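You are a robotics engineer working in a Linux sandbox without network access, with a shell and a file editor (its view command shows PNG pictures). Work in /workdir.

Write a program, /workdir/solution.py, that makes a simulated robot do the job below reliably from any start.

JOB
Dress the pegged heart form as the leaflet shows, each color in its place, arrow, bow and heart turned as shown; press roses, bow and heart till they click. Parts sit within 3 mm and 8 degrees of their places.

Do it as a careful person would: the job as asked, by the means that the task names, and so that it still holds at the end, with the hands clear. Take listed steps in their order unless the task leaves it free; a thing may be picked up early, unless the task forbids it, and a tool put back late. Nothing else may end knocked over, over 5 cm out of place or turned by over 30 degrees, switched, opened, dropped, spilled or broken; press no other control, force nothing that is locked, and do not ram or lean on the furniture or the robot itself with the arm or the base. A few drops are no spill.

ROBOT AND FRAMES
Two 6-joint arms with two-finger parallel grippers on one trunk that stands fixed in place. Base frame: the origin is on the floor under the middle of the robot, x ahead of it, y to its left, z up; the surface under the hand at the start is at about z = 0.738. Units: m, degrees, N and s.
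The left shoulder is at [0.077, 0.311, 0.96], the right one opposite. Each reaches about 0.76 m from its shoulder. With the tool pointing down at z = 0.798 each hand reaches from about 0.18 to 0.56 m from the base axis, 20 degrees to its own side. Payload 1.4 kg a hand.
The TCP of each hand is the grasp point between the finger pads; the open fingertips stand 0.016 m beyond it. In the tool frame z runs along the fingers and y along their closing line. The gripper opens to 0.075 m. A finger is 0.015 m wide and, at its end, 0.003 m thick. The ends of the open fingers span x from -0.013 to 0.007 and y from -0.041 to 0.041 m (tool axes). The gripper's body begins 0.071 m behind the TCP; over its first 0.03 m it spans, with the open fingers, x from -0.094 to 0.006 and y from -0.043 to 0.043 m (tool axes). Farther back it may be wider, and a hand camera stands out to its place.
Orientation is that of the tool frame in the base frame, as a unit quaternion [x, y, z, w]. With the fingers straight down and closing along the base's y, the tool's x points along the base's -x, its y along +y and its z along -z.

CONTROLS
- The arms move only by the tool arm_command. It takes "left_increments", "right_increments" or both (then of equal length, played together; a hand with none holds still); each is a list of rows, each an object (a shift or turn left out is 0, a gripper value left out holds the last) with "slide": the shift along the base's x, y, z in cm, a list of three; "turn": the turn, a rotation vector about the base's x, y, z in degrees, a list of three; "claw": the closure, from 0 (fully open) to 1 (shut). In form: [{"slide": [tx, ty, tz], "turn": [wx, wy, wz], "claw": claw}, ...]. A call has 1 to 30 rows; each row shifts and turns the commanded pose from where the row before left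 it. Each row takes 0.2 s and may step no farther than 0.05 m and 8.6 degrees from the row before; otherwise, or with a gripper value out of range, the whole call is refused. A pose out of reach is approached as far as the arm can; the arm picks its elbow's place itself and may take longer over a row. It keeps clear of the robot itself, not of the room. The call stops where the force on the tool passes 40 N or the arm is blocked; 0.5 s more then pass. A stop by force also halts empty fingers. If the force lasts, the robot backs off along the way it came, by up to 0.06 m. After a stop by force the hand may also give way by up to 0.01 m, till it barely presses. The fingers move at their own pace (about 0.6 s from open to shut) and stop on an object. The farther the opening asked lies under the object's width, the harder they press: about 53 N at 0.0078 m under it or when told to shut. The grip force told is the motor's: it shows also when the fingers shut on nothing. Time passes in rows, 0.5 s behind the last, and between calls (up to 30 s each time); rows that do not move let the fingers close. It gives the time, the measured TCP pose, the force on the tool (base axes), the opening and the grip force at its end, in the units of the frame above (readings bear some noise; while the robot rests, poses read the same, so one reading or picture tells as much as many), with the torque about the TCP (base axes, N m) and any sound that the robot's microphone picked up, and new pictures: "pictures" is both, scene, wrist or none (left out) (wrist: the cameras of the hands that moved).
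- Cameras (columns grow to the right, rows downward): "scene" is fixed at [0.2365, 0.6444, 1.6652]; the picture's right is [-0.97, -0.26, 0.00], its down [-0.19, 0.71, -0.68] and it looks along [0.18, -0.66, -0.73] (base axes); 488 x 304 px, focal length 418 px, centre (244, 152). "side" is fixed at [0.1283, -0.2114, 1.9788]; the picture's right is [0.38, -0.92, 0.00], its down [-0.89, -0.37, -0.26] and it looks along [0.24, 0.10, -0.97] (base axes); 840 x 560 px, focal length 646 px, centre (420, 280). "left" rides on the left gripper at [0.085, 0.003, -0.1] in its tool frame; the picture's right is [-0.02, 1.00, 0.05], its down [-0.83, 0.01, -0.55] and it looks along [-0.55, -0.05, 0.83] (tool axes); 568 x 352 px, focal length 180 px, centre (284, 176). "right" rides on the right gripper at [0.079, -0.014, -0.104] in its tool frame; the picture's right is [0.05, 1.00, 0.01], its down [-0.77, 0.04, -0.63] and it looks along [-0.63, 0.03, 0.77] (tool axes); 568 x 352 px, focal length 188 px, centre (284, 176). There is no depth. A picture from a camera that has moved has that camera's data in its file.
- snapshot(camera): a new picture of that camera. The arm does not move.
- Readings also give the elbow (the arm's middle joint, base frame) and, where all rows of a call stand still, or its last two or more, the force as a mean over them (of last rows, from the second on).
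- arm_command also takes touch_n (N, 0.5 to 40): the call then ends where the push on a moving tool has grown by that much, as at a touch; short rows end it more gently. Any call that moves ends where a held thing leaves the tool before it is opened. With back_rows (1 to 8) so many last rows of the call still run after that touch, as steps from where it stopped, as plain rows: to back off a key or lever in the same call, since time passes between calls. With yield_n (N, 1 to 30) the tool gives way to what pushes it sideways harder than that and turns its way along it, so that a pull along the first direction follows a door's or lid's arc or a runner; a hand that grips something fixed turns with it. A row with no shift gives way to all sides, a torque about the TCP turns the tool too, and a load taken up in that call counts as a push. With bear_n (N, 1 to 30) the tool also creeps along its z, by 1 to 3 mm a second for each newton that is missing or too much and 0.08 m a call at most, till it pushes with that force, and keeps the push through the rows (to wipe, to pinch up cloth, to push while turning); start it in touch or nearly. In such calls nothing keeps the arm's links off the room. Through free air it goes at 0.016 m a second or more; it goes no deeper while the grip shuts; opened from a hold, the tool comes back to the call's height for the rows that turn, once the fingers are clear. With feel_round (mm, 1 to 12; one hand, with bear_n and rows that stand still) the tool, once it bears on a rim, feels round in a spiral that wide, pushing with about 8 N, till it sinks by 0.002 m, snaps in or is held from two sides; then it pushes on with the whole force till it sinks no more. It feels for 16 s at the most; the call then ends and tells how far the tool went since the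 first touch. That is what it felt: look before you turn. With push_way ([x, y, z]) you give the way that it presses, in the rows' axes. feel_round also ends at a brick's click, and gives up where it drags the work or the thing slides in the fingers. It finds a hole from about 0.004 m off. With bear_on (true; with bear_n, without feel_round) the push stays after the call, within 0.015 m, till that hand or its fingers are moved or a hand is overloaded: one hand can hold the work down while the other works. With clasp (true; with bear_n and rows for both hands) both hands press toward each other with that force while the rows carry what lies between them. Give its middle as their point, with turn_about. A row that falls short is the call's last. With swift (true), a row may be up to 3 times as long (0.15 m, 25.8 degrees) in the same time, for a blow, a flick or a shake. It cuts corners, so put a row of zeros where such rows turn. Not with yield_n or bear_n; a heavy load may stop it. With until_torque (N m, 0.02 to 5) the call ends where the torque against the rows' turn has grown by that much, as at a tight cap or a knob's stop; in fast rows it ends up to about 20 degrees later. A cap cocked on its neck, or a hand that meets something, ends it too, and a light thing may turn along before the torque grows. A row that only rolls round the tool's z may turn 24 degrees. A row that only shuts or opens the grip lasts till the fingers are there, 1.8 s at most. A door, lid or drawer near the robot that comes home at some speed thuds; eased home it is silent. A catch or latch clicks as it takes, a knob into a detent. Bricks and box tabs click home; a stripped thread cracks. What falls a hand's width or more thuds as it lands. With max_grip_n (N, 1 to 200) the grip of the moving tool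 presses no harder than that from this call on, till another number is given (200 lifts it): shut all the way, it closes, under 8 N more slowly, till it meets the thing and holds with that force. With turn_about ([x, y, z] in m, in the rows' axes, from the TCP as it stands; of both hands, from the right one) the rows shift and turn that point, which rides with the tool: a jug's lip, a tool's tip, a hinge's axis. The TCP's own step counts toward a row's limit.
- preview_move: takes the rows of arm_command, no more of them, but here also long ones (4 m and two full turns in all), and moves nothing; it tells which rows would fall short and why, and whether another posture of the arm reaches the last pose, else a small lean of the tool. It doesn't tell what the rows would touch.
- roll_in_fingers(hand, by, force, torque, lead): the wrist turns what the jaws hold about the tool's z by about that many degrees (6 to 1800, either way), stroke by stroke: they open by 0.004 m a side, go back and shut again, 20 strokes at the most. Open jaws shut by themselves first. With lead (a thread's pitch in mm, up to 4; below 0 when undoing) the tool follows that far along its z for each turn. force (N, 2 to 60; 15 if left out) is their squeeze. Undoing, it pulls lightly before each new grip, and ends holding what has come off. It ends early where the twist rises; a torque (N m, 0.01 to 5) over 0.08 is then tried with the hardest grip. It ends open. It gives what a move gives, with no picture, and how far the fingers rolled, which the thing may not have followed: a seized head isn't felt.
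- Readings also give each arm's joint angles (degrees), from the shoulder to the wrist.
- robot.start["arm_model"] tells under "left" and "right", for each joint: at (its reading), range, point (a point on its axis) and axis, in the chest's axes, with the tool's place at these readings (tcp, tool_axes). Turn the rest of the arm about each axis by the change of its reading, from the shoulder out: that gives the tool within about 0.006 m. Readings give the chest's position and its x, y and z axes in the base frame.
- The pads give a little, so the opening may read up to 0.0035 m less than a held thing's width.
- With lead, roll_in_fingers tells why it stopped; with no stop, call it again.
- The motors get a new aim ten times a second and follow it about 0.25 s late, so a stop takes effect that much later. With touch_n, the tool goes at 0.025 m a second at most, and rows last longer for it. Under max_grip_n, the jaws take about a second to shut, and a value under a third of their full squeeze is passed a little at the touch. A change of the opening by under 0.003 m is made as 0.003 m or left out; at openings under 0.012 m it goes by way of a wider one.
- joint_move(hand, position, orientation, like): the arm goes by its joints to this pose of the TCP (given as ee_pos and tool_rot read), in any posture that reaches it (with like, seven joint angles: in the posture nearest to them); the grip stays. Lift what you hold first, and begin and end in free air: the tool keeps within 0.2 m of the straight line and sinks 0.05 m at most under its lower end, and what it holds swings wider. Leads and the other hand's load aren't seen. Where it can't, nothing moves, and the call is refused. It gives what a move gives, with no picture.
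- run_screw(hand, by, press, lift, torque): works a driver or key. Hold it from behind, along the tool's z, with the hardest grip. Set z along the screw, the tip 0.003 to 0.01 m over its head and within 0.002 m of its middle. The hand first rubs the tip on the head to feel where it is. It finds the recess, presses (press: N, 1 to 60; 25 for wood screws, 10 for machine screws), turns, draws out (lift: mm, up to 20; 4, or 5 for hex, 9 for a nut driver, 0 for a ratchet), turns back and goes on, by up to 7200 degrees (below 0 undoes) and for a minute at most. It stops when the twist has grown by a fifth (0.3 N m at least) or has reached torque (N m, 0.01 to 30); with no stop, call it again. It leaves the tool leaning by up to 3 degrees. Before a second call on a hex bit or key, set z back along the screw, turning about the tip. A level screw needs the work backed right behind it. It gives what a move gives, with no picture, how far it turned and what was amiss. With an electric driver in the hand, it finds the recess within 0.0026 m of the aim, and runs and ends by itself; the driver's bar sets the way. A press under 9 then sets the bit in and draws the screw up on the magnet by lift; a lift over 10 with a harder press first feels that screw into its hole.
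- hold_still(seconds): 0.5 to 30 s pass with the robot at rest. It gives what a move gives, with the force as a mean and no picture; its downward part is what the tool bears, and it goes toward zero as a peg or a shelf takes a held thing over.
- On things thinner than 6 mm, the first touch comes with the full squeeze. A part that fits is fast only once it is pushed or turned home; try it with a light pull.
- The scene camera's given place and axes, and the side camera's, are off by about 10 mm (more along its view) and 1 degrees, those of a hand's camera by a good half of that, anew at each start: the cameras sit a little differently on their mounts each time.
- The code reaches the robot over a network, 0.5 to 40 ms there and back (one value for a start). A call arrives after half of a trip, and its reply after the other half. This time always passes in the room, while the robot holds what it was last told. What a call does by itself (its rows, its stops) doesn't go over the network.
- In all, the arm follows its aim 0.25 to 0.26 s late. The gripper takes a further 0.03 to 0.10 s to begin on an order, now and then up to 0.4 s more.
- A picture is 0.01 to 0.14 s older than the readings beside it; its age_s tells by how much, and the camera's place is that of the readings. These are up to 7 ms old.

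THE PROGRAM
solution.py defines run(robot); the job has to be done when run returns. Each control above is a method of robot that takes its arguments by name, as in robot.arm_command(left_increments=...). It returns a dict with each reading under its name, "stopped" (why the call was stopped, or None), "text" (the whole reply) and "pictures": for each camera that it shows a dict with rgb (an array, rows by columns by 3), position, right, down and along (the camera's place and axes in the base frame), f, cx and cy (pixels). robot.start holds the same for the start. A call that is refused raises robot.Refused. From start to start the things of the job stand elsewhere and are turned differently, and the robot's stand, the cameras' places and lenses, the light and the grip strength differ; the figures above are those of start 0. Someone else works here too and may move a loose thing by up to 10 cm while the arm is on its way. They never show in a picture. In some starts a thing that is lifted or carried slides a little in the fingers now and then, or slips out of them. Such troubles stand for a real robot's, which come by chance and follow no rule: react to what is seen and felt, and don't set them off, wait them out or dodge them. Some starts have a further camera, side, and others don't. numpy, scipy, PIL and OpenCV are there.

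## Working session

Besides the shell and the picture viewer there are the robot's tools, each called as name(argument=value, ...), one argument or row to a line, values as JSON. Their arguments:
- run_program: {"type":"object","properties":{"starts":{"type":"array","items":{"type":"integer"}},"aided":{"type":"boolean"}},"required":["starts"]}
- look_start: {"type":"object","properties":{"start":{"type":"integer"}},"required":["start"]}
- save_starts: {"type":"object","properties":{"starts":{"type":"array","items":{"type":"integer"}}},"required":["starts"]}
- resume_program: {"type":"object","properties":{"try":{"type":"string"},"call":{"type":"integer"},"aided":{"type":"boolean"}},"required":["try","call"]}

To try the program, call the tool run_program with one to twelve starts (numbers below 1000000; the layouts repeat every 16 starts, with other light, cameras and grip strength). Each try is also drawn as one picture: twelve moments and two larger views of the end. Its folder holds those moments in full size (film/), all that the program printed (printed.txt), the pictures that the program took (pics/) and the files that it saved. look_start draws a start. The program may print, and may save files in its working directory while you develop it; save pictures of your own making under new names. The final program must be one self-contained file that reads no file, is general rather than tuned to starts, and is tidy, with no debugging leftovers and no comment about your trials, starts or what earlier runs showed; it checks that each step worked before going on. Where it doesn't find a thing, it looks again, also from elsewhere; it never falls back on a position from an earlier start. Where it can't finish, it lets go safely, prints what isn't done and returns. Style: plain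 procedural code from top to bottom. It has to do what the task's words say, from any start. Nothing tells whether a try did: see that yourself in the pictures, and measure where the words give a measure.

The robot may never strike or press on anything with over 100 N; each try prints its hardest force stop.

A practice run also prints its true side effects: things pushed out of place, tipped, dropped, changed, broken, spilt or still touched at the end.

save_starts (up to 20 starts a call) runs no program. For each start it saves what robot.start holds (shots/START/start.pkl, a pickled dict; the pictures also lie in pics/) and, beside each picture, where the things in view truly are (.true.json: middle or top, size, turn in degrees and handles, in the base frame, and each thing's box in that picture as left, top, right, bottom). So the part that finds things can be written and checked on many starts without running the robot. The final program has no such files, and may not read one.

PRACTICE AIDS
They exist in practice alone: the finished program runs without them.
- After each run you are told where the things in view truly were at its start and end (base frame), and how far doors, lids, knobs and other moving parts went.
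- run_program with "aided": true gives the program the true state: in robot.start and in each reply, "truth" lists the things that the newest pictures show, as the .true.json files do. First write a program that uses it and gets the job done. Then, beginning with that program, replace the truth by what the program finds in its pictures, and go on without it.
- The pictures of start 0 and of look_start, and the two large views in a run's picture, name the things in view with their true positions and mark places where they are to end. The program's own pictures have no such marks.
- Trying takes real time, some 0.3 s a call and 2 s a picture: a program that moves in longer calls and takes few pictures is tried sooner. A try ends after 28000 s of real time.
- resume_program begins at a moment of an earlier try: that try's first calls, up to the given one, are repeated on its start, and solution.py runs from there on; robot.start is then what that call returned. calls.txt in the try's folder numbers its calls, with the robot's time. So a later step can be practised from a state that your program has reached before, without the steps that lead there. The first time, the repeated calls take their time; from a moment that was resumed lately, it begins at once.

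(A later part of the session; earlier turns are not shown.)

```bash
cd /workdir && cat src/70_handle.py
```

```text
# ---------------------------------------------------------------- handling

# By how many degrees a part is likely to pitch and yaw between the fingers.
PLAY = {"rose": (0.5, 0.01), "heart": (0.7, 6), "bow": (0.7, 6), "arrow": (0.7, 3)}


def is_clear(kind, agreement, share):
    """Whether colours and outline fit as well as they do on a part that stands level."""
    return agreement + share > 0.55 and (agreement + 2 * share > 1.5 if kind == "rose" else share > 0.33)


def sight_part(world, view, part, reach, wary):
    """Measures a lying part afresh. Tells whether it still lies there; if wary, only where that is plain to see."""
    view, spread = unhidden(world, view, part), np.r_[reach / 2, reach / 2, 2.5 * MM, LYING[part["kind"]][3:5], 5 * DEG]
    rough, agreement, area = fit_colours(world, part["name"], part["pose"], [view], reach, np.diag(spread[:3]))
    pose, share = best_fit(fit_part(world, part["kind"], start, [view], spread, (4, 2.5, 1.5), frame(start[:3, 3]))
                           for start in (part["pose"], rough))
    note("sight", show(between(part["pose"], rough))[:3], agreement, show(between(part["pose"], pose))[[0, 1, 2, 5]], share)  #D
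    shot(world, view, [(part["kind"], pose)], "sight")  #D
    if area == 0:    # it is hidden from the camera
        return not wary
    level = lean(pose) < 15 * DEG
    moved = norm(between(part["pose"], pose)[:2]) > reach
    doubtful = wary and level and (moved or not is_clear(part["kind"], agreement, share))
    misshapen = level and lacks_socket(world, [view], rough) if part["kind"] == "rose" else share < 0.5
    if doubtful or misshapen or agreement + share < 0.55:
        return False
    part["pose"] = pose if share > 0.3 and level else rough
    return True


def vanished(world, view):
    """The loose parts in whose places the picture shows bare ground."""
    masks = [cover(view, [carry(part["pose"], corners) for _, corners in pieces_of(world, part["kind"])]) * view["free"]
             for part in loose_parts(world)]
    return [part for part, mask in zip(loose_parts(world), masks)
            if best_views([view], middle_of(world, part["name"], part["pose"]), 1)
            and (material(view, "ground") * mask).sum() > 0.8 * mask.sum() + 30]


def check_grip(world, arm, fresh=False, level=False):
    """Measures how the part sits in the fingers, when it is freshly gripped or has slid, and gives the picture.

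    It is a mishap if the part is gone, or is not level where it has to be."""
    view, part = look(arm), arm["load"]
    if arm["width"] < 8 * MM:
        raise RuntimeError("the " + part["name"] + " has left the fingers")
    upward, seen = arm["pose"][2, :3], in_hand(view)
    ahead = unit(np.cross([0, 1, 0], upward))
    pivot = frame([0, 0, 0], np.array([ahead, np.cross(upward, ahead), upward]).T)
    spread = np.array([3 * MM, 3 * MM, 2 * MM, 0.01 * DEG, *np.multiply(PLAY[part["kind"]], DEG)])
    local = dict(world, form=inv(arm["pose"]) @ world["form"])
    rough, agreement, _ = fit_colours(local, part["name"], arm["grip"], [seen], 0.012, (pivot[:3, :3] * spread[:3]).T)
    grip, share = best_fit(fit_part(world, part["kind"], start, [seen], spread, (4, 2.5, 1.5), pivot)
                           for start in (arm["grip"], rough))
    before, after = (project(seen, ends_of(world, part, each)) for each in (arm["grip"], grip))
    slide = norm(after - before, axis=1).max()
    note("grip", show(between(inv(pivot) @ arm["grip"], inv(pivot) @ rough))[:3], agreement, show(between(inv(pivot) @ arm["grip"], inv(pivot) @ grip)), share, "slide", slide, arm["width"], true_tilt(world, part))  #D
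    if fresh or slide > (3.5 if part["kind"] == "bow" else 1.5):
        arm["grip"], part["pose"] = grip, arm["pose"] @ grip
    if level and not is_clear(part["kind"], agreement, share):
        raise RuntimeError("the " + part["name"] + " sits askew in the fingers")
    return view


def lift(world, arm):
    """Lifts the held part, after drawing it out from under whatever overhangs it."""
    tool, part, blocks = arm["pose"], arm["load"], obstacles(world, arm)
    balls = np.vstack([hand_balls(tool, arm["width"]), part_balls(part["kind"], part["pose"], world["scale"])])
    enough = np.minimum(gaps_to(blocks, balls) - 1 * MM, 4 * MM)

    def crowding(step):
        ways = [step / 2] + [step + (withdrawn(tool, height) - tool)[:3, 3] for height in np.linspace(0, 0.04, 6)]
        gaps = np.min([gaps_to(blocks, balls + np.r_[way, 0]) for way in ways], 0)
        return (enough - gaps).clip(0).sum() + 0.1 * norm(step)
    step = min(np.vstack([np.zeros(3), turned((0.015, 0.003), (0.03, 0.003))[::2]]), key=crowding)
    if step.any():
        note("drawn out", step / MM)  #D
        glide(arm, frame(step) @ tool, 0.007, rest=0)
    glide(arm, frame(step) @ withdrawn(tool, 0.04), rest=0)


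def pick(world, move):
    """Picks a part up. Tells whether it lay as expected; if not, it has been looked for again."""
    arm, part = move["arm"], move["part"]
    park(world, other_arm(world, arm))
    tool, lever = part["pose"] @ move["hold"], LEVERS[part["kind"]] / 3
    arm["plan"] = tool
    travel(world, arm, withdrawn(tool, 0.05), best_opening(world, arm, part, tool, move["width"]), 2, picture=True)
    for height, reach in ((0.025, 0.016), (0, 0.008), (None, 0.006)):
        view, wary = look(arm), reach > 0.01 and world["doubts"] < 2
        gone = vanished(world, view) if sight_part(world, view, part, reach, wary) else [part]
        if gone and world["doubts"] < 4:    # what the search finds in the same place time and again is there
            world["doubts"] += 1
            note("GONE", [each["name"] for each in gone])  #D
            look_again(world, gone, view)
            return False
        tool = part["pose"] @ move["hold"]
        if height is not None:
            glide(arm, withdrawn(tool, height), 0.007, rest=2, picture=True)
    note("down", show(between(tool, arm["pose"])))  #D
    world["doubts"] = 0
    steer(arm, np.eye(4), tool, lever, (3 if part["kind"] == "rose" else 1.6) * MM)
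    if norm(between(tool, arm["pose"])[:3]) > 8 * MM:
        raise RuntimeError("the hand does not get to the " + part["name"])
    stay(arm, 4, width=0, picture=True)
    if arm["width"] < 8 * MM or (lean(part["pose"]) < 15 * DEG and abs(arm["width"] + MM - move["width"]) > 7 * MM):
        note("width", arm["width"], move["width"])  #D
        raise RuntimeError("the fingers did not close on the " + part["name"])
    arm.update(load=part, grip=grip_on(part["kind"], arm["pose"], part["pose"]), origin=part["pose"], clicks=0)
    check_grip(world, arm, fresh=True)
    lift(world, arm)
    return True


def locate_place(world, view, place):
    """Where this picture shows a place on the form, which may have been pushed a little."""
    form, share = fit_work(world, view, world["form"], world["form"] @ place)
    for radius in (7 * MM, 14 * MM):
        if share < 0.6:
            starts = [frame(shift) @ world["form"] for shift in layers(circle(radius, count=8), 0)]
            form, share = best_fit([fit_work(world, view, start, start @ place) for start in starts] + [(form, share)])
    note("form", show(between(world["form"] @ place, form @ place)), share)  #D
    if share < 0.4:
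        raise RuntimeError("the form is not where it was")
    move_form(world, form)
    return form @ place


def feel_for_peg(arm, drop):
    """Lets the part down by the shoulder, then feels round till it sinks onto its peg."""
    point, shoulder = arm["load"]["pose"][:3, 3], np.eye(6)[1]
    start = np.where(shoulder, arm["joints"] + friction(arm, arm["joints"]), arm["aim"])
    end = start - shoulder * drop / motion_matrix(arm, arm["joints"], point)[2, 1]
    command(arm, np.linspace(start, end, 6), touching=True)
    note("lowered", ((arm["pose"] @ arm["grip"])[:3, 3] - point) / MM, drop, arm["force"])  #D
    point = (arm["pose"] @ arm["grip"])[:3, 3]  #D
    play(arm, [{}] * 3, bear_n=14, feel_round=10, push_way=[0, 0, -1])
    note("felt", ((arm["pose"] @ arm["grip"])[:3, 3] - point) / MM, arm["clicks"])  #D
    reset_aim(arm)


def press(arm, sunk=np.inf):
    """Pushes the held part straight down till it clicks, and ever harder once it has sunk to a height.

    Tells whether it has clicked or borne the whole force."""
    joints, aim, forces = arm["joints"], arm["aim"], (12, 19, 26, 32, 38)
    give = motion_matrix(arm, joints, arm["load"]["pose"][:3, 3])[2] / STIFFNESS
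    for force in forces:
        stopped = command(arm, [(arm["aim"] + joints - force * give) / 2] + [joints - force * give] * 3, touching=True)
        if stopped or arm["clicks"] or arm["load"]["pose"][2, 3] > sunk:
            break
    note("pressed", force, arm["force"], (arm["load"]["pose"][2, 3] - sunk) / MM, arm["clicks"] > 0)  #D
    if not stopped:
        command(arm, np.linspace(arm["aim"], joints if arm["clicks"] else aim, 4)[1:], touching=True)
    return arm["clicks"] > 0 or force == forces[-1]


def dab(arm, spot):
    """Lifts the held part a little and sets it lightly down on a spot, by the shoulder and the wrist alone."""
    point, joints, shoulder = arm["load"]["pose"][:3, 3], arm["joints"], np.eye(6)[1]
    effect, drag = motion_matrix(arm, joints, point)[:3] * [0, 1, 0, 1, 1, 0], friction(arm, joints)
    change = np.linalg.lstsq(effect, spot - point, rcond=1e-6)[0]
    here = joints + (1 - shoulder) * np.clip(arm["aim"] - joints, -1.5 * drag, 1.5 * drag)
    lead, rise = (1 - shoulder) * drag * np.sign(change) * (np.abs(change) > 0.03 * DEG), shoulder * MM / effect[2, 1]
    over, on = here + change - shoulder * drag + 4 * rise, here + change + shoulder * drag
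    depth = np.clip(7 * effect[2, 1] ** 2 / STIFFNESS[1] / MM, 4, 8)    # a folded arm is stiffer
    descent = [on + height * rise for height in np.linspace(1.5, -depth, 4)]
    return command(arm, [np.where(shoulder, over, here)] + [over + lead] * 3 + descent, touching=True)


def dab_for_peg(arm, top, view, count):
    """Sets the held part down where the peg's top most likely is, again and again, till it sinks and is pressed home.

    The place is least sure along the camera's line of sight. Tells whether the part clicked."""
    flat, ahead = arm["load"]["kind"] != "rose", unit((top - view["camera"][:3, 3])[:2])
    grid = box(np.arange(-7, 7, 0.2), np.arange(-5, 5, 0.2), (0,))[:, :2]
    spots = top[:2] + (grid - [1.1 if flat else 0.7, 0]) * MM @ [ahead, [-ahead[1], ahead[0]]]
    chances, heights = (1 + norm(grid / [1.7, 1.4 if flat else 1], axis=1) ** 2 / 8) ** -5, [top[2] - 1 * MM]
    for _ in range(count):
        level = np.median(heights)
        if dab(arm, np.r_[spots[chances.argmax()], level]) or arm["clicks"]:
            break
        point = arm["load"]["pose"][:3, 3]
        note("dab", (spots[chances.argmax()] - top[:2]) / MM, (point - top) / MM, arm["force"][2])  #D
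        sunk = point[2] < level - 2.2 * MM and norm(point[:2] - top[:2]) < 8 * MM
        caught = np.abs(arm["aim"] - arm["joints"])[3:5].max() > 1.6 * DEG
        if (sunk or caught) and press(arm, level - 4.5 * MM):
            break
        heights.append(point[2])
        chances *= 1 - 0.9 * np.exp(-(norm(spots - point[:2], axis=1) / ((0.85 if flat else 1.3) * MM)) ** 2)
    return arm["clicks"] > 0


def seat(world, move):
    """Puts the held part on its peg and presses it home."""
    arm, part = move["arm"], move["part"]
    peg_top = (ARROW_PEG_TOP if part["kind"] == "heart" else PEG_TOP) * world["scale"] * MM
    place, arm["plan"] = inv(world["form"]) @ move["goal"], move["goal"] @ inv(arm["grip"])
    travel(world, arm, withdrawn(arm["plan"], 0.045), rest=2, picture=True)
    goal, arrow = locate_place(world, check_grip(world, arm, level=True), place), part["kind"] == "arrow"
    for attempt in range(7 if arrow else 4):
        glide(arm, raised(goal @ inv(arm["grip"]), 0.018), 0.007, picture=True)
        view = check_grip(world, arm, fresh=attempt == 2, level=attempt > 0)
        top = raised(locate_place(world, view, place), peg_top)
        top = nudged(top, world["chance"].normal(0, [0.7 * MM, 0.7 * MM, 0, 0, 0, 0.4 * DEG]) * (attempt > 1))
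        note("before", show(between(top, part["pose"])))  #D
        steer(arm, arm["grip"], top, LEVERS[part["kind"]], 0.5 * MM, 6 * MM)
        if arrow or not dab_for_peg(arm, top[:3, 3], view, 16 + 12 * attempt):
            feel_for_peg(arm, max(part["pose"][2, 3] - top[2, 3] + 6 * MM, 0))
        if arm["clicks"]:
            return
        view = check_grip(world, arm)
        goal = locate_place(world, view, place)
        note("LOWERED", attempt, show(between(goal, part["pose"])), arm["force"])  #D
        shot(world, view, [(part["kind"], part["pose"]), ("peg", goal)], "low")  #D
        misses = ends_of(world, part, part["pose"]) - ends_of(world, part, goal)
        if misses[:, 2].max() > (4.5 + 2 * attempt * arrow) * MM:
            # It rests on the peg's top, which tells how far from the camera it is.
            ray = unit(part["pose"][:3, 3] - view["camera"][:3, 3])
            part["pose"][:3, 3] += ray * np.clip(0.7 * (peg_top - misses[:, 2].max()) / ray[2], -3 * MM, 3 * MM)
            arm["grip"] = inv(arm["pose"]) @ part["pose"]
        elif norm(misses[:, :2].mean(0)) < 3 * MM:
            if misses[:, 2].min() < 4.5 * MM if arrow else press(arm) and arm["clicks"]:
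                return
    raise RuntimeError("the " + part["name"] + " does not go home")


def let_go(world, arm):
    part, arm["load"] = arm["load"], None
    stay(arm, 3, width=best_opening(world, arm, part, arm["pose"], arm["width"]))
    glide(arm, withdrawn(arm["pose"], 0.05), picture=True)


def set_down(world, arm, goal, rest):
    """Lets the held part go at a pose on the board or the table, and sees whether it comes to rest as expected."""
    part = arm["load"]
    tool = arm["plan"] = goal @ inv(arm["grip"])
    travel(world, arm, withdrawn(tool, 0.04), rest=2, picture=True)
    check_grip(world, arm)
    for step, short in ((0.005, 9 * MM), (0.003, 0), (0.002, 0)):
        gap = part_balls(part["kind"], part["pose"], world["scale"])[:, 2].min() - ground_height(world, tool[:3, 3])
        if gap > short + 2 * MM:
            glide(arm, frame([*tool[:2, 3], arm["pose"][2, 3] - gap + short], tool[:3, :3]), step, touching=True)
    note("set down", show(between(goal, part["pose"])), arm["force"])  #D
    let_go(world, arm)
    part["pose"] = rest
    if max(lean(rest), lean(arm["origin"])) > 15 * DEG or not sight_part(world, look(arm), part, 0.016, wary=True):
        look_again(world, [part])


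def slide_form(world, arm, tool, motion):
    """Takes the form by its band and slides it over the board."""
    note("===== slide form", arm["name"], tool[:3, 3], show(between(world["form"], motion @ world["form"])))  #D
    park(world, other_arm(world, arm))
    travel(world, arm, withdrawn(tool, 0.05), best_opening(world, arm, None, tool, 2 * HALF_BAND * MM), 2)
    glide(arm, tool, 0.007, rest=2)
    steer(arm, np.eye(4), tool, 0.02, 2 * MM)
    stay(arm, 4, width=0)
    tool, goal = arm["pose"], raised(motion @ arm["pose"], 2 * MM)
    glide(arm, goal, 0.004, rest=2)
    steer(arm, np.eye(4), goal, 0.1, 2.5 * MM)
    move_form(world, arm["pose"] @ inv(tool) @ world["form"])
    let_go(world, arm)
    views = study(world, arm, world["form"][:3, 3], 0.04, 3)
    find_form_again(world, views)
    for view in views:
        locate_place(world, view, np.eye(4))
```

```bash
cd /workdir && cat src/80_job.py && cat src/10_base.py
```

```text
# ---------------------------------------------------------------- the job

def is_done(world, step):
    return any(part.get("step") == step for part in world["parts"])


def relay(world, move):
    note("===== relay", describe(move), move["goal"][:2, 3] * 100, lean(move["goal"]) / DEG)  #D
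    if pick(world, move):
        set_down(world, move["arm"], move["goal"], move["rest"])


def make_way(world, parts, target):
    """Brings one of these parts to where it can be taken better, or else clears a neighbour away."""
    neighbours = [each for each in loose_parts(world) if each["name"] != parts[0]["name"]
                  and norm(each["pose"][:3, 3] - parts[0]["pose"][:3, 3]) < 0.11]
    for part in parts + sorted(neighbours, key=lambda each: norm(each["pose"][:3, 3] - parts[0]["pose"][:3, 3])):
        if move := relay_move(world, part, target):
            return relay(world, move)
    raise RuntimeError("no way to take the " + parts[0]["name"])


def mount(world, move, step):
    """Seats the held part, lets it go and checks it. An arrow that is not down on its pegs stays a loose part."""
    part = move["part"]
    seat(world, move)
    part.update(step=step, place=place_of(world, step[1]))
    let_go(world, move["arm"])
    part["pose"], view = world["form"] @ part["place"], look(move["arm"])
    if is_astray(world, [view], part):
        if part["kind"] != "arrow":
            raise RuntimeError("the " + part["name"] + " is not seen in its place")
        part["pose"] = arrow_on_form(world, view, part, part["pose"])
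        del part["step"], part["place"]


def work_on(world, step):
    """Does the next thing that a step of the leaflet needs."""
    name, target = step[0], world["form"] @ place_of(world, step[1])
    parts = [part for part in loose_parts(world) if part["name"] == name]
    if not parts:
        raise RuntimeError("no " + name + " in sight")
    doubtful = [part for part in parts if lean(part["pose"]) > 15 * DEG and not part["seen close"]]
    move = min(filter(None, (direct_move(world, part, part["pose"], target) for part in parts)),
               key=lambda move: move["cost"], default=None)
    move and note("=====", describe(move))  #D
    if move is None and doubtful:
        look_again(world, doubtful[:1])
    elif move is None:
        make_way(world, parts, target)
    elif move["cost"] > 6 and (easier := relay_move(world, move["part"], target)) and easier["cost"] + 2 < move["cost"]:
        relay(world, easier)
    elif pick(world, move):
        mount(world, move, step)


def free_hands(world):
    """Puts down what a hand still holds, and lifts the hands clear."""
    for arm in world["arms"].values():
        part = arm["load"]
        if part and "place" not in part and arm["width"] > 8 * MM:
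            glide(arm, raised(arm["pose"], 0.04))
            set_down(world, arm, arm["origin"], arm["origin"])
        if arm["load"] or arm["pose"][2, 3] < world["table"] + 0.09:
            let_go(world, arm)


def explore(world):
    """Measures the arms and finds form, board, leaflet and parts."""
    views = get_bearings(world)
    map_room(world, views)
    find_parts(world, views)


def look_over(world):
    """Looks at the finished work from several sides."""
    middle = world["form"][:3, 3]
    views = study(world, nearest_arm(world, middle), middle, 0.05, 5)
    astray = [part for part in world["parts"] if is_astray(world, views, part)]
    forget(world, astray)
    if astray:
        raise RuntimeError("the " + astray[0]["name"] + " is not in its place")


def dress_form(world):
    """Always works on the first of the leaflet's steps that is not done, and takes stock after every mishap."""
    patience, shaken, slide = 110, False, form_slide(world)
    while patience > 0:
        patience -= 1
        try:
            if shaken:
                free_hands(world)
                take_stock(world)
                shaken = False
            save_world(world)  #D
            steps = [step for step in STEPS if not is_done(world, step)]
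            if slide:
                slide_form(world, *slide)
            elif steps:
                work_on(world, steps[0])
            else:
                return look_over(world)
        except world["mishaps"] as mishap:
            print("Trying again:", mishap)
            note("MISHAP", mishap)  #D
            patience, shaken = patience - 4, True
        slide = None
        for arm in world["arms"].values():
            arm["failures"] += [arm["plan"]] * (shaken and arm["plan"] is not None)
            arm["plan"] = None


def attempt(world, action, *arguments):
    """Tries an action up to three times. Tells whether it went through."""
    for _ in range(3):
        try:
            action(world, *arguments)
            return True
        except world["mishaps"] as mishap:
            print("Held up:", mishap)
    return False


def run(robot):
    robot = wrap_robot(robot)  #D
    world = dict(arms={name: new_arm(robot, name) for name in ("left", "right")}, furniture=[], parts=[],
                 form=frame([0, 0, TABLE_HEIGHT + 0.028]), table=TABLE_HEIGHT + 0.04, doubts=0,
                 chance=np.random.default_rng(1), mishaps=(RuntimeError, robot.Refused))
    if attempt(world, explore):
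        attempt(world, dress_form)
        attempt(world, free_hands)
    for arm in world["arms"].values():
        attempt(world, park, arm)
    undone = [step[0] for step in STEPS if not is_done(world, step)]
    print("Not done: " + ", ".join(undone) if undone else "The form is dressed.")
"""Dresses the pegged heart form with roses, arrow, bow and heart, as the leaflet shows.

Poses are 4 x 4 matrices in the base frame. Shapes are given in mm for a kit of nominal size;
the size of the kit at hand is measured.
"""
import itertools

import cv2
import numpy as np
from scipy.optimize import least_squares, linprog
from scipy.spatial.transform import Rotation

MM = 0.001
DEG = np.pi / 180
UP = np.array([0.0, 0.0, 1.0])
DOWN = np.diag([-1.0, 1.0, -1.0])
inv = np.linalg.inv
norm = np.linalg.norm


# ---------------------------------------------------------------- geometry

def spin(axis, angle):
    """Rotation matrix about the x (0), y (1) or z (2) axis."""
    c, s = np.cos(angle), np.sin(angle)
    if axis == 0:
        return np.array([[1, 0, 0], [0, c, -s], [0, s, c]])
    if axis == 1:
        return np.array([[c, 0, s], [0, 1, 0], [-s, 0, c]])
    return np.array([[c, -s, 0], [s, c, 0], [0, 0, 1]])


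def frame(point, rotation=np.eye(3)):
    pose = np.eye(4)
    pose[:3, :3] = rotation
    pose[:3, 3] = point
    return pose


def rotation_of(vector):
    return cv2.Rodrigues(np.array(vector, float))[0]


def vector_of(rotation):
    return Rotation.from_matrix(rotation).as_rotvec()


def twist(change):
    """Pose from a shift and a rotation vector."""
    return frame(change[:3], rotation_of(change[3:6]))


def nudged(pose, change):
    """The pose shifted along, and turned about its own origin round, the base axes."""
    return frame(pose[:3, 3] + change[:3], rotation_of(change[3:6]) @ pose[:3, :3])


def between(start, end):
    """The change that nudges one pose to another."""
    return np.r_[end[:3, 3] - start[:3, 3], vector_of(end[:3, :3] @ start[:3, :3].T)]


def raised(pose, height):
    return frame(pose[:3, 3] + height * UP, pose[:3, :3])


def carry(pose, points):
    return np.asarray(points) @ pose[:3, :3].T + pose[:3, 3]


def heading(pose):
    return np.arctan2(pose[1, 0], pose[0, 0])


def lean(pose):
    return np.arccos(np.clip(pose[2, 2], -1, 1))


def unit(vectors):
    return vectors / (norm(vectors, axis=-1, keepdims=True) + 1e-12)


def jacobian(function, x, step=1e-5):
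    value = function(x)
    return value, np.array([(function(x + step * e) - value) / step for e in np.eye(len(x))]).T


def circle(radius, centre=(0, 0), count=24):
    angles = np.arange(count) * 2 * np.pi / count
    return np.c_[np.cos(angles), np.sin(angles)] * radius + centre


def layers(outline, *heights):
    """Copies of a flat outline at the given heights."""
    return np.vstack([np.c_[outline, np.full(len(outline), float(z))] for z in heights])


def depth_in(outline, point):
    """How far a point lies inside an outline, seen from above."""
    return cv2.pointPolygonTest(outline, (float(point[0]), float(point[1])), True)


def box(xs, ys, zs):
    return np.array(list(itertools.product(xs, ys, zs)), float)


def turned(*profile):
    """Corners of a round body, from its radii and their heights."""
    return np.vstack([layers(circle(radius), height) for radius, height in profile])
```

```bash
cd /workdir && cat src/15_shapes.py src/20_arm.py src/25_space.py
```

```text
# ---------------------------------------------------------------- the kit

# The form's frame lies in its top face, with y from the tip to the lobes. Leaves (x, y, slant) and pegs
# run anticlockwise from the tip.
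RIGHT_LEAVES = np.array([[20.1, -100.6, -31.3], [60.3, -60.4, -59.2], [99.9, -19.5, -29.6], [125.2, 28.2, -26.5],
                         [117.4, 79.4, 43.6], [77.2, 112.1, 58.0], [25.5, 109.5, -52.4]])
LEAVES = np.vstack([RIGHT_LEAVES, RIGHT_LEAVES[::-1] * [-1, 1, -1]])
RIGHT_PEGS = np.array([[0, -120.6], [40.2, -80.4], [80.4, -40.2], [119.3, 1.1], [131.2, 55.3], [103.6, 103.5],
                       [50.8, 120.8], [0, 98.4]])
PEGS = np.vstack([RIGHT_PEGS, RIGHT_PEGS[6:0:-1] * [-1, 1]])
PEG_RADIUS, PEG_TOP, FORM_HEIGHT = 2.5, 9.2, 20
LOBE_CENTRE, LOBE_RADIUS, HALF_BAND = np.array([54.9, 43.4]), 77.1, 22.0


def band_line(offset, sweep=115, length=0.98):
    """Points and outward normals along the form's band, that far outside its middle line."""
    angles = np.linspace(-45, sweep, 16) * DEG
    normals = np.c_[np.cos(angles), np.sin(angles)]
    points = LOBE_CENTRE + normals * (LOBE_RADIUS + offset)
    run = np.linspace(0.05, length, 14)[:, None] * (LOBE_CENTRE[0] + LOBE_RADIUS * normals[0, 0])
    points, normals = np.vstack([points, points[0] - run]), np.vstack([normals, normals[0] + 0 * run])
    return np.vstack([points, points * [-1, 1]]), np.vstack([normals, normals * [-1, 1]])


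def form_edges():
    """The edges in the form's top face: for each kind its map's name, points and outward normals."""
    t = np.linspace(-0.75, 0.75, 6)
    points, normals = [], []
    for (x, y, slant), side in itertools.product(LEAVES, (1, -1)):
        turn = spin(2, slant * DEG)[:2, :2]
        points.append(np.c_[16.5 * t, side * 7 * (1 - t * t)] @ turn.T + [x, y])
        normals.append(unit(np.c_[14 * t / 16.5, side + 0 * t]) @ turn.T)
    outer, inner = band_line(HALF_BAND), band_line(-HALF_BAND, 125, 0.85)
    return [("green", layers(np.vstack(points), 0), layers(np.vstack(normals), 0)),
            ("warm", layers(np.vstack([outer[0], inner[0]]), 0), layers(np.vstack([outer[1], -inner[1]]), 0))]


FORM_EDGES, BAND = form_edges(), layers(band_line(HALF_BAND)[0], 0, -FORM_HEIGHT)

# A part's frame lies in its bottom face, at its hole; the arrow's lies under its peg, with x toward the head.
# Its shape is a list of convex pieces, each with the name of the map in which it stands out.
HEART_LOBE = np.array([[6, -15.3], [21.9, 0.3], [24.8, 6.4], [25.5, 9.7], [25.2, 13.1], [24, 16.3], [22, 19.2],
                       [19.2, 21.4], [16, 22.7], [12.5, 22.9], [9.2, 22.1], [6.2, 20.5], [3.8, 18.4], [2, 15.8],
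                       [0, 9.7], [0, -15.3]])
BOW_LOOP = np.array([[9.9, 5.3], [28.3, 6.6], [32.6, 2.7], [34.4, -11.7], [29.2, -18.2], [7.8, -4.8]])
BOW_TAIL = np.array([[9.1, -7.5], [25.1, -39.9], [16.7, -36.5], [13.2, -44.5], [2.1, -11.4]])
FEATHER = np.array([[-156.4, 0], [-168.3, 19.4], [-139.7, 19.4], [-127.8, 8.2], [-127.8, 0]])
SHAFT = np.linspace(-127.8, 132.2, 9)
ARROW_TOP, ARROW_PEG_TOP, ARROW_HOLES = 11.7, 6.7, np.array([[116.0, 0], [-116.0, 0]])
BLOOM_WIDTH, BLOOM_HEIGHT = 44, 27
MIDDLES = {"rose": BLOOM_HEIGHT, "heart": 7.5, "bow": 9}
ROSE_TILTS = {0: 0.0, 30: 0.25, 62: 0.15, 98: 0.25, 148: 0.15, 180: 0.15}    # how a rose may lie, each with a penalty
SHAPES = {
    "rose": [("dark green", turned((11.5, 0), (11.5, 14.1))),
             ("pale", turned((11.5, 14.1), (22.5, 27), (17.6, 33), (7, 38)))],
    "heart": [("red", layers(outline, 0, 15))
              for outline in (HEART_LOBE, HEART_LOBE * [-1, 1], [[6, -15.3], [-6, -15.3], [0, -22.9], [0, 0]])],
    "bow": [("teal", turned((8.6, 0), (10.5, 12), (9.9, 17), (7, 21.5)))]
    + [("teal", layers(BOW_LOOP * [side, 1], 0.4, 16.8)) for side in (1, -1)]
    + [("teal", layers(BOW_TAIL[corners] * [side, 1], 1.8, 2.6))
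       for side in (1, -1) for corners in ([0, 1, 2, 4], [0, 2, 3, 4])],
    "arrow": [("pale", layers([[a, 8.2], [b, 8.2], [a, -8.2], [b, -8.2]], ARROW_TOP)) for a, b in zip(SHAFT, SHAFT[1:])]
    + [("pale", layers(outline, ARROW_TOP))
       for outline in (FEATHER, FEATHER * [1, -1], [[132.2, 20.2], [132.2, -20.2], [168.2, 0]])]
    + [("dark", layers(circle(2.8, hole), ARROW_TOP + 0.01)) for hole in ARROW_HOLES]}
MATERIALS = {"red rose": "red", "pink rose": "pale", "cream rose": "pale",
             "heart": "red", "bow": "teal", "arrow": "pale"}

# The room that a part takes, as round-ended bars: the two ends, the radius, bottom and top.
BULK = {"rose": [((0, 0), (0, 0), 12, 0, 38), ((0, 0), (0, 0), 18, 16, 36), ((0, 0), (0, 0), 22.5, 22, 33)],
        "heart": [((-12, 10), (12, 10), 13.5, 0, 15), ((0, -11), (0, 0), 12, 0, 15)],
        "bow": [((-22, -5), (22, -5), 13, 0, 17), ((0, 0), (0, 0), 10.5, 0, 22), ((-13, -32), (13, -32), 12, 0, 2.5)],
        "arrow": [((-160, 0), (160, 0), 8.2, 0, 12), ((-152, 0), (-143, 0), 22, 0, 12), ((142, 0), (142, 0), 21, 0, 12),
                  ((0, 0), (0, 0), 2.5, 0, 21)],
        "form": [(a, b, HALF_BAND, -FORM_HEIGHT, 0) for a, b in zip(PEGS, np.roll(PEGS, 1, 0))]
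        + [(peg, peg, PEG_RADIUS, 0, PEG_TOP) for peg in PEGS]}

TABLE_HEIGHT, BOARD_THICKNESS = 0.738, 8.7 * MM    # the first is only a guess to begin the measuring with
LEAFLET_WIDTH, LEAFLET_HEIGHT, LEAFLET_LEAN = 0.4, 0.3, 25 * DEG

# The leaflet's steps: which part goes where in the form's frame (x, y, z in mm, turn).
ARROW_RUN, ARROW_MIDDLE = PEGS[4] - PEGS[12], (PEGS[4] + PEGS[12]) / 2
STEPS = [(colour + " rose", (*PEGS[peg], 0, 0))
         for colour, pegs in (("red", (3, 11, 0)), ("cream", (5, 9, 1, 13)), ("pink", (6, 8, 2, 10))) for peg in pegs]
STEPS += [("arrow", (*ARROW_MIDDLE, 0, np.arctan2(ARROW_RUN[1], ARROW_RUN[0]))), ("bow", (*PEGS[7], 0, 0)),
          ("heart", (*ARROW_MIDDLE, ARROW_TOP, 0))]


# ---------------------------------------------------------------- arms

LINKS = np.array([[0, 0, 0], [20, 0, 0], [0, 0, 264], [245, 0, 60], [0, 0, -74], [0, 0, 0]]) * MM
AXES = (2, 1, 1, 1, 0, 2)
WRIST_TO_TCP = np.array([44, 0, 166.3]) * MM
LOWEST = np.array([-140, -88, -72, -178, -88, -118]) * DEG
HIGHEST = np.array([140, 118, 85, -2, 88, 118]) * DEG
FRICTION = np.array([0.35, 0.58, 1.1, 0.8, 0.6, 0.6]) * DEG        # by how much a joint trails its aim
BACKLASH = np.array([0.17, 0.09, 0.03, 0.05, 0.12, 0.07]) * DEG    # by how much a link trails its motor
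FLEX = np.array([0, 0.06, 0.15, 0.3, 0.17, 0]) * DEG               # per N m of the arm's own weight
STIFFNESS = np.array([80, 80, 80, 10, 10, 10])                     # N m for each radian off the aim
OPENING = 75 * MM
PLATE_FRONT = 0.16                                                 # of the plate on which the arms stand


def chain(arm, joints):
    """Tool pose, joint places and joint axes of the ideal arm."""
    point, rotation, places, axes = arm["base"], np.eye(3), [], []
    for link, axis, angle in zip(LINKS, AXES, joints):
        point = point + rotation @ link
        rotation = rotation @ spin(axis, angle)
        places.append(point)
        axes.append(rotation[:, axis])
    rotation = rotation @ DOWN
    return frame(point + rotation @ WRIST_TO_TCP, rotation), np.array(places), np.array(axes)


def stance_of(arm, pose):
    """A tool pose as the arm's swing, the wrist's reach and height, and its pitch, yaw and roll."""
    wrist = pose[:3, 3] - pose[:3, :3] @ WRIST_TO_TCP - arm["base"]
    swing = np.arctan2(wrist[1], wrist[0])
    m = spin(2, -swing) @ pose[:3, :3] @ DOWN
    pitch = np.arctan2(m[0, 2], m[2, 2])
    reach = np.hypot(wrist[0], wrist[1]) - LINKS[1, 0] - LINKS[4, 2] * np.sin(pitch)
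    height = wrist[2] - LINKS[4, 2] * np.cos(pitch)
    return np.array([swing, reach, height, pitch, -np.arcsin(np.clip(m[1, 2], -1, 1)), np.arctan2(m[1, 0], m[1, 1])])


def joints_of(stance):
    """Joint angles of a stance; out of reach, those of the arm stretched toward it."""
    swing, reach, height, pitch, yaw, roll = stance
    upper, fore = LINKS[2, 2], np.hypot(LINKS[3, 0], LINKS[3, 2])
    bend = np.arccos(np.clip((reach ** 2 + height ** 2 - upper ** 2 - fore ** 2) / (2 * upper * fore), -1, 1))
    shoulder = np.arctan2(reach, height) - np.arctan2(fore * np.sin(bend), upper + fore * np.cos(bend))
    elbow = bend - np.arctan2(LINKS[3, 0], LINKS[3, 2])
    return np.array([swing, shoulder, elbow, pitch - shoulder - elbow, yaw, roll])


def joint_room(joints):
    """How far the joint nearest to an end of its range is from it."""
    return min((joints - LOWEST).min(), (HIGHEST - joints).min())


def weight_torques(arm, joints):
    pose, places, axes = chain(arm, joints)
    middles = np.vstack([(places[1:4] + places[2:5]) / 2, places[4] + 0.055 * pose[:3, 2]])
    borne = np.array([1.3, 1.0, 0.45, 1.0]) * 9.8 * (np.arange(6)[:, None] <= np.array([1, 2, 3, 5]))
    lever = borne @ middles - borne.sum(1)[:, None] * places
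    return axes[:, 1] * lever[:, 0] - axes[:, 0] * lever[:, 1]


def friction(arm, joints):
    """By how much the joints trail their aims; the shoulder does so the more, the more it bears."""
    return FRICTION + np.eye(6)[1] * 0.085 * DEG * np.abs(weight_torques(arm, joints))


def joint_errors(arm, joints, slack, errors):
    return errors[:6] + (FLEX + np.r_[0, errors[9:13], 0]) * weight_torques(arm, joints) - BACKLASH * slack


def true_pose(arm, joints, slack=0.0, errors=None):
    """Where the tool truly is at these readings, by the arm's measured errors."""
    errors = arm["errors"] if errors is None else errors
    pose = chain(arm, joints + joint_errors(arm, joints, slack, errors))[0]
    pose[:3, 3] += errors[6:9]
    return pose


def readings_for(arm, pose):
    """The joint readings at which the tool truly has this pose."""
    joints = joints_of(stance_of(arm, frame(pose[:3, 3] - arm["errors"][6:9], pose[:3, :3])))
    return joints - joint_errors(arm, joints, 0.0, arm["errors"])


def motion_matrix(arm, joints, point):
    """Shift of a point that rides with the tool, and the tool's turn, for a turn of each joint."""
    _, places, axes = chain(arm, joints)
    return np.vstack([np.cross(axes, point - places).T, axes.T])


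def take_readings(arm, reply):
    name = arm["name"]
    signs = [-1, 1, 1, 1, 1, 1] if name == "left" else [1, 1, 1, 1, -1, -1]
    joints = (np.delete(reply[name + "_joint angles"], 2) - [0, 0, 90, 90, 90, 0]) * DEG * signs
    read = frame(reply[name + "_ee_pos"], Rotation.from_quat(reply[name + "_tool_rot"]).as_matrix())
    chest = frame(reply["chest position"], Rotation.from_matrix(np.transpose(reply["chest axes"])).as_matrix())
    read = frame(arm["chest"]) @ inv(chest) @ read
    pose = chain(arm, joints)[0]
    weights = np.repeat([5.0, 0.5], 3)
    system = np.vstack([weights[:, None] * motion_matrix(arm, joints, pose[:3, 3]), np.eye(6)])
    joints = joints + np.linalg.lstsq(system, np.r_[weights * between(pose, read), np.zeros(6)], rcond=None)[0]
    arm["slack"] = np.clip(arm["slack"] + (joints - arm.get("joints", joints)) / BACKLASH, -1, 1)
    arm.update(joints=joints, angles=list(reply[name + "_joint angles"]), width=reply[name + "_gripper_width"],
               force=np.array(reply[name + "_ft_force"]), pose=true_pose(arm, joints, arm["slack"]))
    if arm["load"]:
        arm["load"]["pose"] = arm["pose"] @ arm["grip"]
    arm["picture"] = reply.get("pictures", {}).get(name)
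    arm["clicks"] += "snap" in reply["text"] or "click" in reply["text"]


def new_arm(robot, name):
    start = robot.start
    foot = start["arm_model"][name]["point"][0]
    arm = dict(robot=robot, name=name, side=1 if name == "left" else -1, errors=np.zeros(13), slack=np.zeros(6),
               base=np.array(start["chest position"]) + [foot[0], foot[1], 0], chest=start["chest position"],
               clicks=0, load=None, plan=None, failures=[], balance=np.ones(3, np.float32))
    take_readings(arm, start)
    picture = arm["picture"]
    axes = Rotation.from_matrix(np.array([picture["right"], picture["down"], picture["along"]]).T).as_matrix()
    arm["mount"] = inv(chain(arm, arm["joints"])[0]) @ frame(picture["position"], axes)
    arm.update(aim=arm["joints"].copy(), field=np.arctan(picture["cy"] / picture["f"]))
    return arm


def rows_for(arm, aims):
    """Rows that take the commanded pose through these joint aims, each with the aim at its end."""
    rows, last = [], arm["aim"]
    for aim in aims:
        for count in itertools.count(2):
            stages = np.linspace(last, aim, count)
            steps = [between(chain(arm, a)[0], chain(arm, b)[0]) for a, b in zip(stages, stages[1:])]
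            if all(norm(step[:3]) < 0.048 and norm(step[3:]) < 8.4 * DEG for step in steps):
                break
        rows += [(dict(slide=(step[:3] * 100).tolist(), turn=(step[3:] / DEG).tolist()), stage)
                 for step, stage in zip(steps, stages[1:])]
        last = aim
    return rows


def play(arm, rows, **options):
    reply = arm["robot"].arm_command(**{arm["name"] + "_increments": rows}, **options)
    take_readings(arm, reply)
    return reply


def reset_aim(arm):
    """Sets the commanded pose to the present one, so that it is known exactly."""
    arm["aim"] = np.clip(arm["joints"], LOWEST + 0.3 * DEG, HIGHEST - 0.3 * DEG)
    pose = chain(arm, arm["aim"])[0]
    try:
        take_readings(arm, arm["robot"].joint_move(hand=arm["name"], position=pose[:3, 3].tolist(), like=arm["angles"],
                                                   orientation=Rotation.from_matrix(pose[:3, :3]).as_quat().tolist()))
    except arm["robot"].Refused:
        arm["aim"] = arm["joints"].copy()


def command(arm, aims, width=None, picture=False, touching=False):
    """Plays joint aims, a row apart. A stop of the robot is raised, or where a touch is meant, given back."""
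    aims = [np.clip(aim, LOWEST + 0.3 * DEG, HIGHEST - 0.3 * DEG) for aim in aims]
    while aims:
        rows, aims = map(list, zip(*rows_for(arm, aims)))
        if width is not None:
            rows[0]["claw"] = float(np.clip(1 - width / OPENING, 0, 1))
        reply = play(arm, rows[:30], pictures="wrist" if picture and len(rows) <= 30 else "none")
        arm["aim"], aims = aims[:30][-1], aims[30:]
        if reply["stopped"] or "out of reach" in reply["text"]:
            reset_aim(arm)
        if reply["stopped"] and touching:
            return reply["stopped"]
        if reply["stopped"]:
            raise RuntimeError(reply["stopped"])
    return None


def stay(arm, rows=1, **options):
    command(arm, [arm["aim"]] * rows, **options)


def follow(arm, path, rest=1, **options):
    """Goes through joint readings, aiming each joint ahead by what its friction holds back, and ends without strain."""
    aims, last, lead = [], arm["joints"], np.zeros(6)
    for joints in path:
        lead = np.where(np.abs(joints - last) > 0.05 * DEG, friction(arm, joints) * np.sign(joints - last), 0.8 * lead)
        aims.append(joints + lead)
        last = joints
    command(arm, aims + aims[-1:] * rest + [last], **options)


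def glide(arm, goal, step=0.012, **options):
    """Takes the tool along a straight line."""
    start = arm["pose"]
    change = between(start, goal)
    count = int(max(norm(change[:3]) / step, norm(change[3:]) / (5 * DEG))) + 1
    follow(arm, [readings_for(arm, nudged(start, change * (i + 1) / count)) for i in range(count)], **options)


def shift_joints(arm, change, **options):
    """Turns some joints a little, while friction holds the others."""
    aim = arm["aim"] + change
    command(arm, [aim + np.sign(change) * friction(arm, aim)] * 3 + [aim], **options)


def is_blocked(arm):
    """Whether the hand presses on something and stays well behind its aim."""
    return norm(arm["force"]) > 6 and norm(between(chain(arm, arm["joints"])[0], chain(arm, arm["aim"])[0])[:3]) > 0.015


def steer(arm, grip, goal, lever, tolerance, above=0.0):
    """Brings a frame that rides with the tool to a goal, by the shoulder and the wrist, whose joints move finely.

    The heading counts as at the end of the lever. Told to stay above the goal, it stops where the shoulder alone can
    let the frame down on it."""
    weights = np.array([1, 1, 1, 0, 0, lever])
    tolerances = np.r_[1, max(tolerance, above / 2), 1, [tolerance] * 3]
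    for _ in range(8):
        if is_blocked(arm):
            note("BLOCKED", arm["force"])  #D
            command(arm, np.linspace(arm["aim"], arm["joints"], 3)[1:])
            break
        pose = arm["pose"] @ grip
        effect = weights[:, None] * motion_matrix(arm, arm["joints"], pose[:3, 3]) * [0, 1, 0, 1, 1, lever > 0]
        change = np.linalg.lstsq(effect, weights * between(pose, goal), rcond=1e-6)[0]
        change[1] += above / effect[2, 1]
        misses = np.abs(change) * norm(effect, axis=0) / tolerances
        if misses.max() < 1:
            break
        shift_joints(arm, np.clip(0.8 * change * (misses > 0.7), -4 * DEG, 4 * DEG))
    note("steered", _, locals().get("misses"))  #D

# ---------------------------------------------------------------- keeping clear

def tool_turn(yaw, tilt=0.0, bank=0.0):
    """The hand pointing down and facing the yaw, with its fingers tilted ahead and banked sideways."""
    return spin(2, yaw) @ spin(0, bank) @ spin(1, -tilt) @ DOWN


def bearing(arm, point):
    return np.arctan2(point[1] - arm["base"][1], point[0] - arm["base"][0])


def block(pose, half_sizes, radius=0.0):
    """An obstacle: a box, widened by a radius along its x and y."""
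    return np.r_[inv(pose)[:3].ravel(), half_sizes, radius]


def blocks_of(kind, pose, scale):
    blocks = []
    for a, b, radius, bottom, top in BULK[kind]:
        run, size = np.subtract(b, a), scale * MM
        middle = frame(np.r_[a + run / 2, (bottom + top) / 2] * size, spin(2, np.arctan2(run[1], run[0])))
        blocks.append(block(pose @ middle, np.array([norm(run), 0, top - bottom]) * size / 2, radius * size))
    return blocks


def gaps_to(blocks, balls):
    """For each block, its distance from the nearest ball (x, y, z, radius)."""
    blocks = np.asarray(blocks)
    local = blocks[:, :12].reshape(-1, 3, 4) @ np.c_[balls[:, :3], np.ones(len(balls))].T
    x, y, z = (np.abs(local) - blocks[:, 12:15, None]).transpose(1, 0, 2)
    flat = np.hypot(x.clip(0), y.clip(0)) + np.maximum(x, y).clip(None, 0) - blocks[:, 15:]
    return (np.hypot(flat.clip(0), z.clip(0)) + np.maximum(flat, z).clip(None, 0) - balls[:, 3]).min(1)


def finger_balls():
    """Points on a finger's edges; those far from the TCP get a radius, as their places are less sure."""
    z = np.array([16, 8, 0, -8, -16, -26, -36, -46, -56, -70])
    thick = np.interp(-z, [-16, 6, 16, 51, 56], [3, 5, 7, 22, 24])
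    back = np.interp(-z, [-16, 31, 46, 56], [-8, -45, -66, -94])
    corners = [(8 + 0 * z, 0 * z), (8 + 0 * z, thick), (back, 0 * z), (back, thick), (4 + back / 2, thick)]
    return np.vstack([np.c_[x, y, z, 0.06 * (np.hypot(x, z) - 50).clip(0)] for x, y in corners]) * MM


FINGER = finger_balls()
PALM = np.array([[x, y, -91, 20] for x in (-16, -46, -76) for y in (-36, 0, 36)]
                + [[-44, 0, -130, 32], [-44, 0, -166, 45], [20, 0, -112, 12], [45, 0, -108, 12]]
                + [[x, side * y, z, radius] for side in (1, -1)
                   for x, y, z, radius in ((-88, 50, -74, 10), (68, 8, -104, 15), (86, 9, -124, 12))]) * MM


def hand_balls(pose, width):
    finger = FINGER + [0, width / 2, 0, 0]
    hand = np.vstack([finger, finger * [1, -1, 1, 1], PALM])
    return np.c_[carry(pose, hand[:, :3]), hand[:, 3]]


def arm_balls(arm, joints, width):
    """The hand and its arm as balls."""
    _, shoulder, elbow, wrist = chain(arm, joints)[1][:4]
    limbs = np.vstack([np.linspace(shoulder, elbow, 5)[3:], np.linspace(elbow, wrist, 5)[1:]])
    return np.vstack([hand_balls(true_pose(arm, joints), width), np.c_[limbs, [0.05] * 5 + [0.07]]])


def part_balls(kind, pose, scale):
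    """Points on a part's surface."""
    points = np.vstack([layers(circle(radius, centre, 8), bottom, top) for a, b, radius, bottom, top in BULK[kind]
                        for centre in np.linspace(a, b, 1 + int(norm(np.subtract(a, b)) / 20))])
    return np.c_[carry(pose, points * scale * MM), np.zeros(len(points))]


def other_arm(world, arm):
    return world["arms"]["left" if arm["name"] == "right" else "right"]


def part_blocks(world, parts):
    return [bulk for part in parts for bulk in blocks_of(part["kind"], part["pose"], world["scale"])]


TABLE_BLOCK, PLATE_BLOCK = 0, 1


def obstacles(world, arm, apart_from=()):
    """All that an arm has to keep clear of, beginning with the table, the robot's plate and its mast."""
    other = other_arm(world, arm)
    blocks = [block(frame([0, 0, world["table"] - 0.5]), [2, 2, 0.5]),
              block(frame(arm["chest"] - 0.13 * UP), [PLATE_FRONT + 6 * MM, 0.441, 0.042]),
              block(frame(arm["chest"]), [0, 0, 1], 0.04)] + world["furniture"]
    blocks += [block(frame(each["base"] - [0, 0, 0.03]), [0, 0, 0.08], 0.05) for each in (arm, other)]
    if not any(thing is other for thing in apart_from):
        balls = arm_balls(other, other["joints"], other["width"])[2 * len(FINGER):]
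        blocks += [block(frame(ball[:3]), [0, 0, ball[3]], ball[3]) for ball in balls]
        blocks.append(block(other["pose"] @ frame([-0.02, 0, -0.028]), [0.03, 0.055, 0.044]))
    if "scale" in world:
        blocks += blocks_of("form", world["form"], world["scale"])
    parts = [part for part in world["parts"] if not any(part is thing for thing in (arm["load"], *apart_from))]
    return np.array(blocks + part_blocks(world, parts))


def clearance(world, arm, blocks, joints, width):
    balls = arm_balls(arm, joints, width)
    if arm["load"]:
        pose = true_pose(arm, joints) @ arm["grip"]
        balls = np.vstack([balls, part_balls(arm["load"]["kind"], pose, world["scale"])])
    return gaps_to(blocks, balls).min()


def stance_path(arm, stances):
    """Joint readings, a row apart, along straight lines between stances."""
    path = []
    for a, b in zip(stances, stances[1:]):
        rows = max(np.hypot((b[0] - a[0]) * (max(a[1], b[1]) + 0.05), norm(b[1:3] - a[1:3])) / 0.04,
                   (abs(b[0] - a[0] + b[5] - a[5]) + norm(b[3:5] - a[3:5])) / (7.5 * DEG))
        for share in np.linspace(0, 1, int(np.ceil(rows)) + 1)[1:]:
            stance = a + (b - a) * share
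            stance[1] = min(stance[1], np.sqrt(max(0.5155 ** 2 - stance[2] ** 2, 0)))
            path.append(joints_of(stance))
    return path


def travel(world, arm, goal, width=None, rest=1, **options):
    """Takes the hand through free air to a pose: directly, or else up, across and down."""
    reset_aim(arm)
    blocks, span = obstacles(world, arm), max(arm["width"], width or 0)
    ends = [stance_of(arm, chain(arm, joints)[0]) for joints in (arm["joints"], readings_for(arm, goal))]
    heights = [pose[2, 3] - world["table"] for pose in (arm["pose"], goal)]
    best = None
    for height, reach in ((0, 1), (0.14, 1), (0.19, 1), (0.19, 0.3), (0.25, 0.25), (0.32, 0.22)):
        above = [end + np.eye(6)[2] * max(height - now, 0) for end, now in zip(ends, heights)]
        drawn_in = [np.r_[end[0], min(end[1], reach), end[2:]] for end in above]
        across = stance_path(arm, [above[0], drawn_in[0], drawn_in[1], above[1]])
        path = stance_path(arm, [ends[0], above[0]]) + across + stance_path(arm, [above[1], ends[1]])
        checks = [joints_of(above[0])] + across
        checks += [(a + b) / 2 for a, b in zip(checks, checks[1:])]
        room = min(clearance(world, arm, blocks, joints, span) for joints in checks)
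        if best is None or room > best[0] + 2 * MM:
            best = room, path
        if room > 0.022:
            break
    if best[0] < 0:
        raise RuntimeError("the arm's way is not free")
    path = [arm["joints"]] + best[1]
    if len(path) > 1:
        path.insert(-1, 0.3 * path[-2] + 0.7 * path[-1])
        path.insert(1, 0.6 * path[0] + 0.4 * path[1])
    follow(arm, path[1:] or path, rest, width=width, **options)


def park(world, arm):
    point = arm["base"] + [0.19, 0.2 * arm["side"], 0.03]
    if norm(arm["pose"][:3, 3] - point) > 0.04:
        travel(world, arm, frame(point, tool_turn(bearing(arm, point))), rest=0)
```

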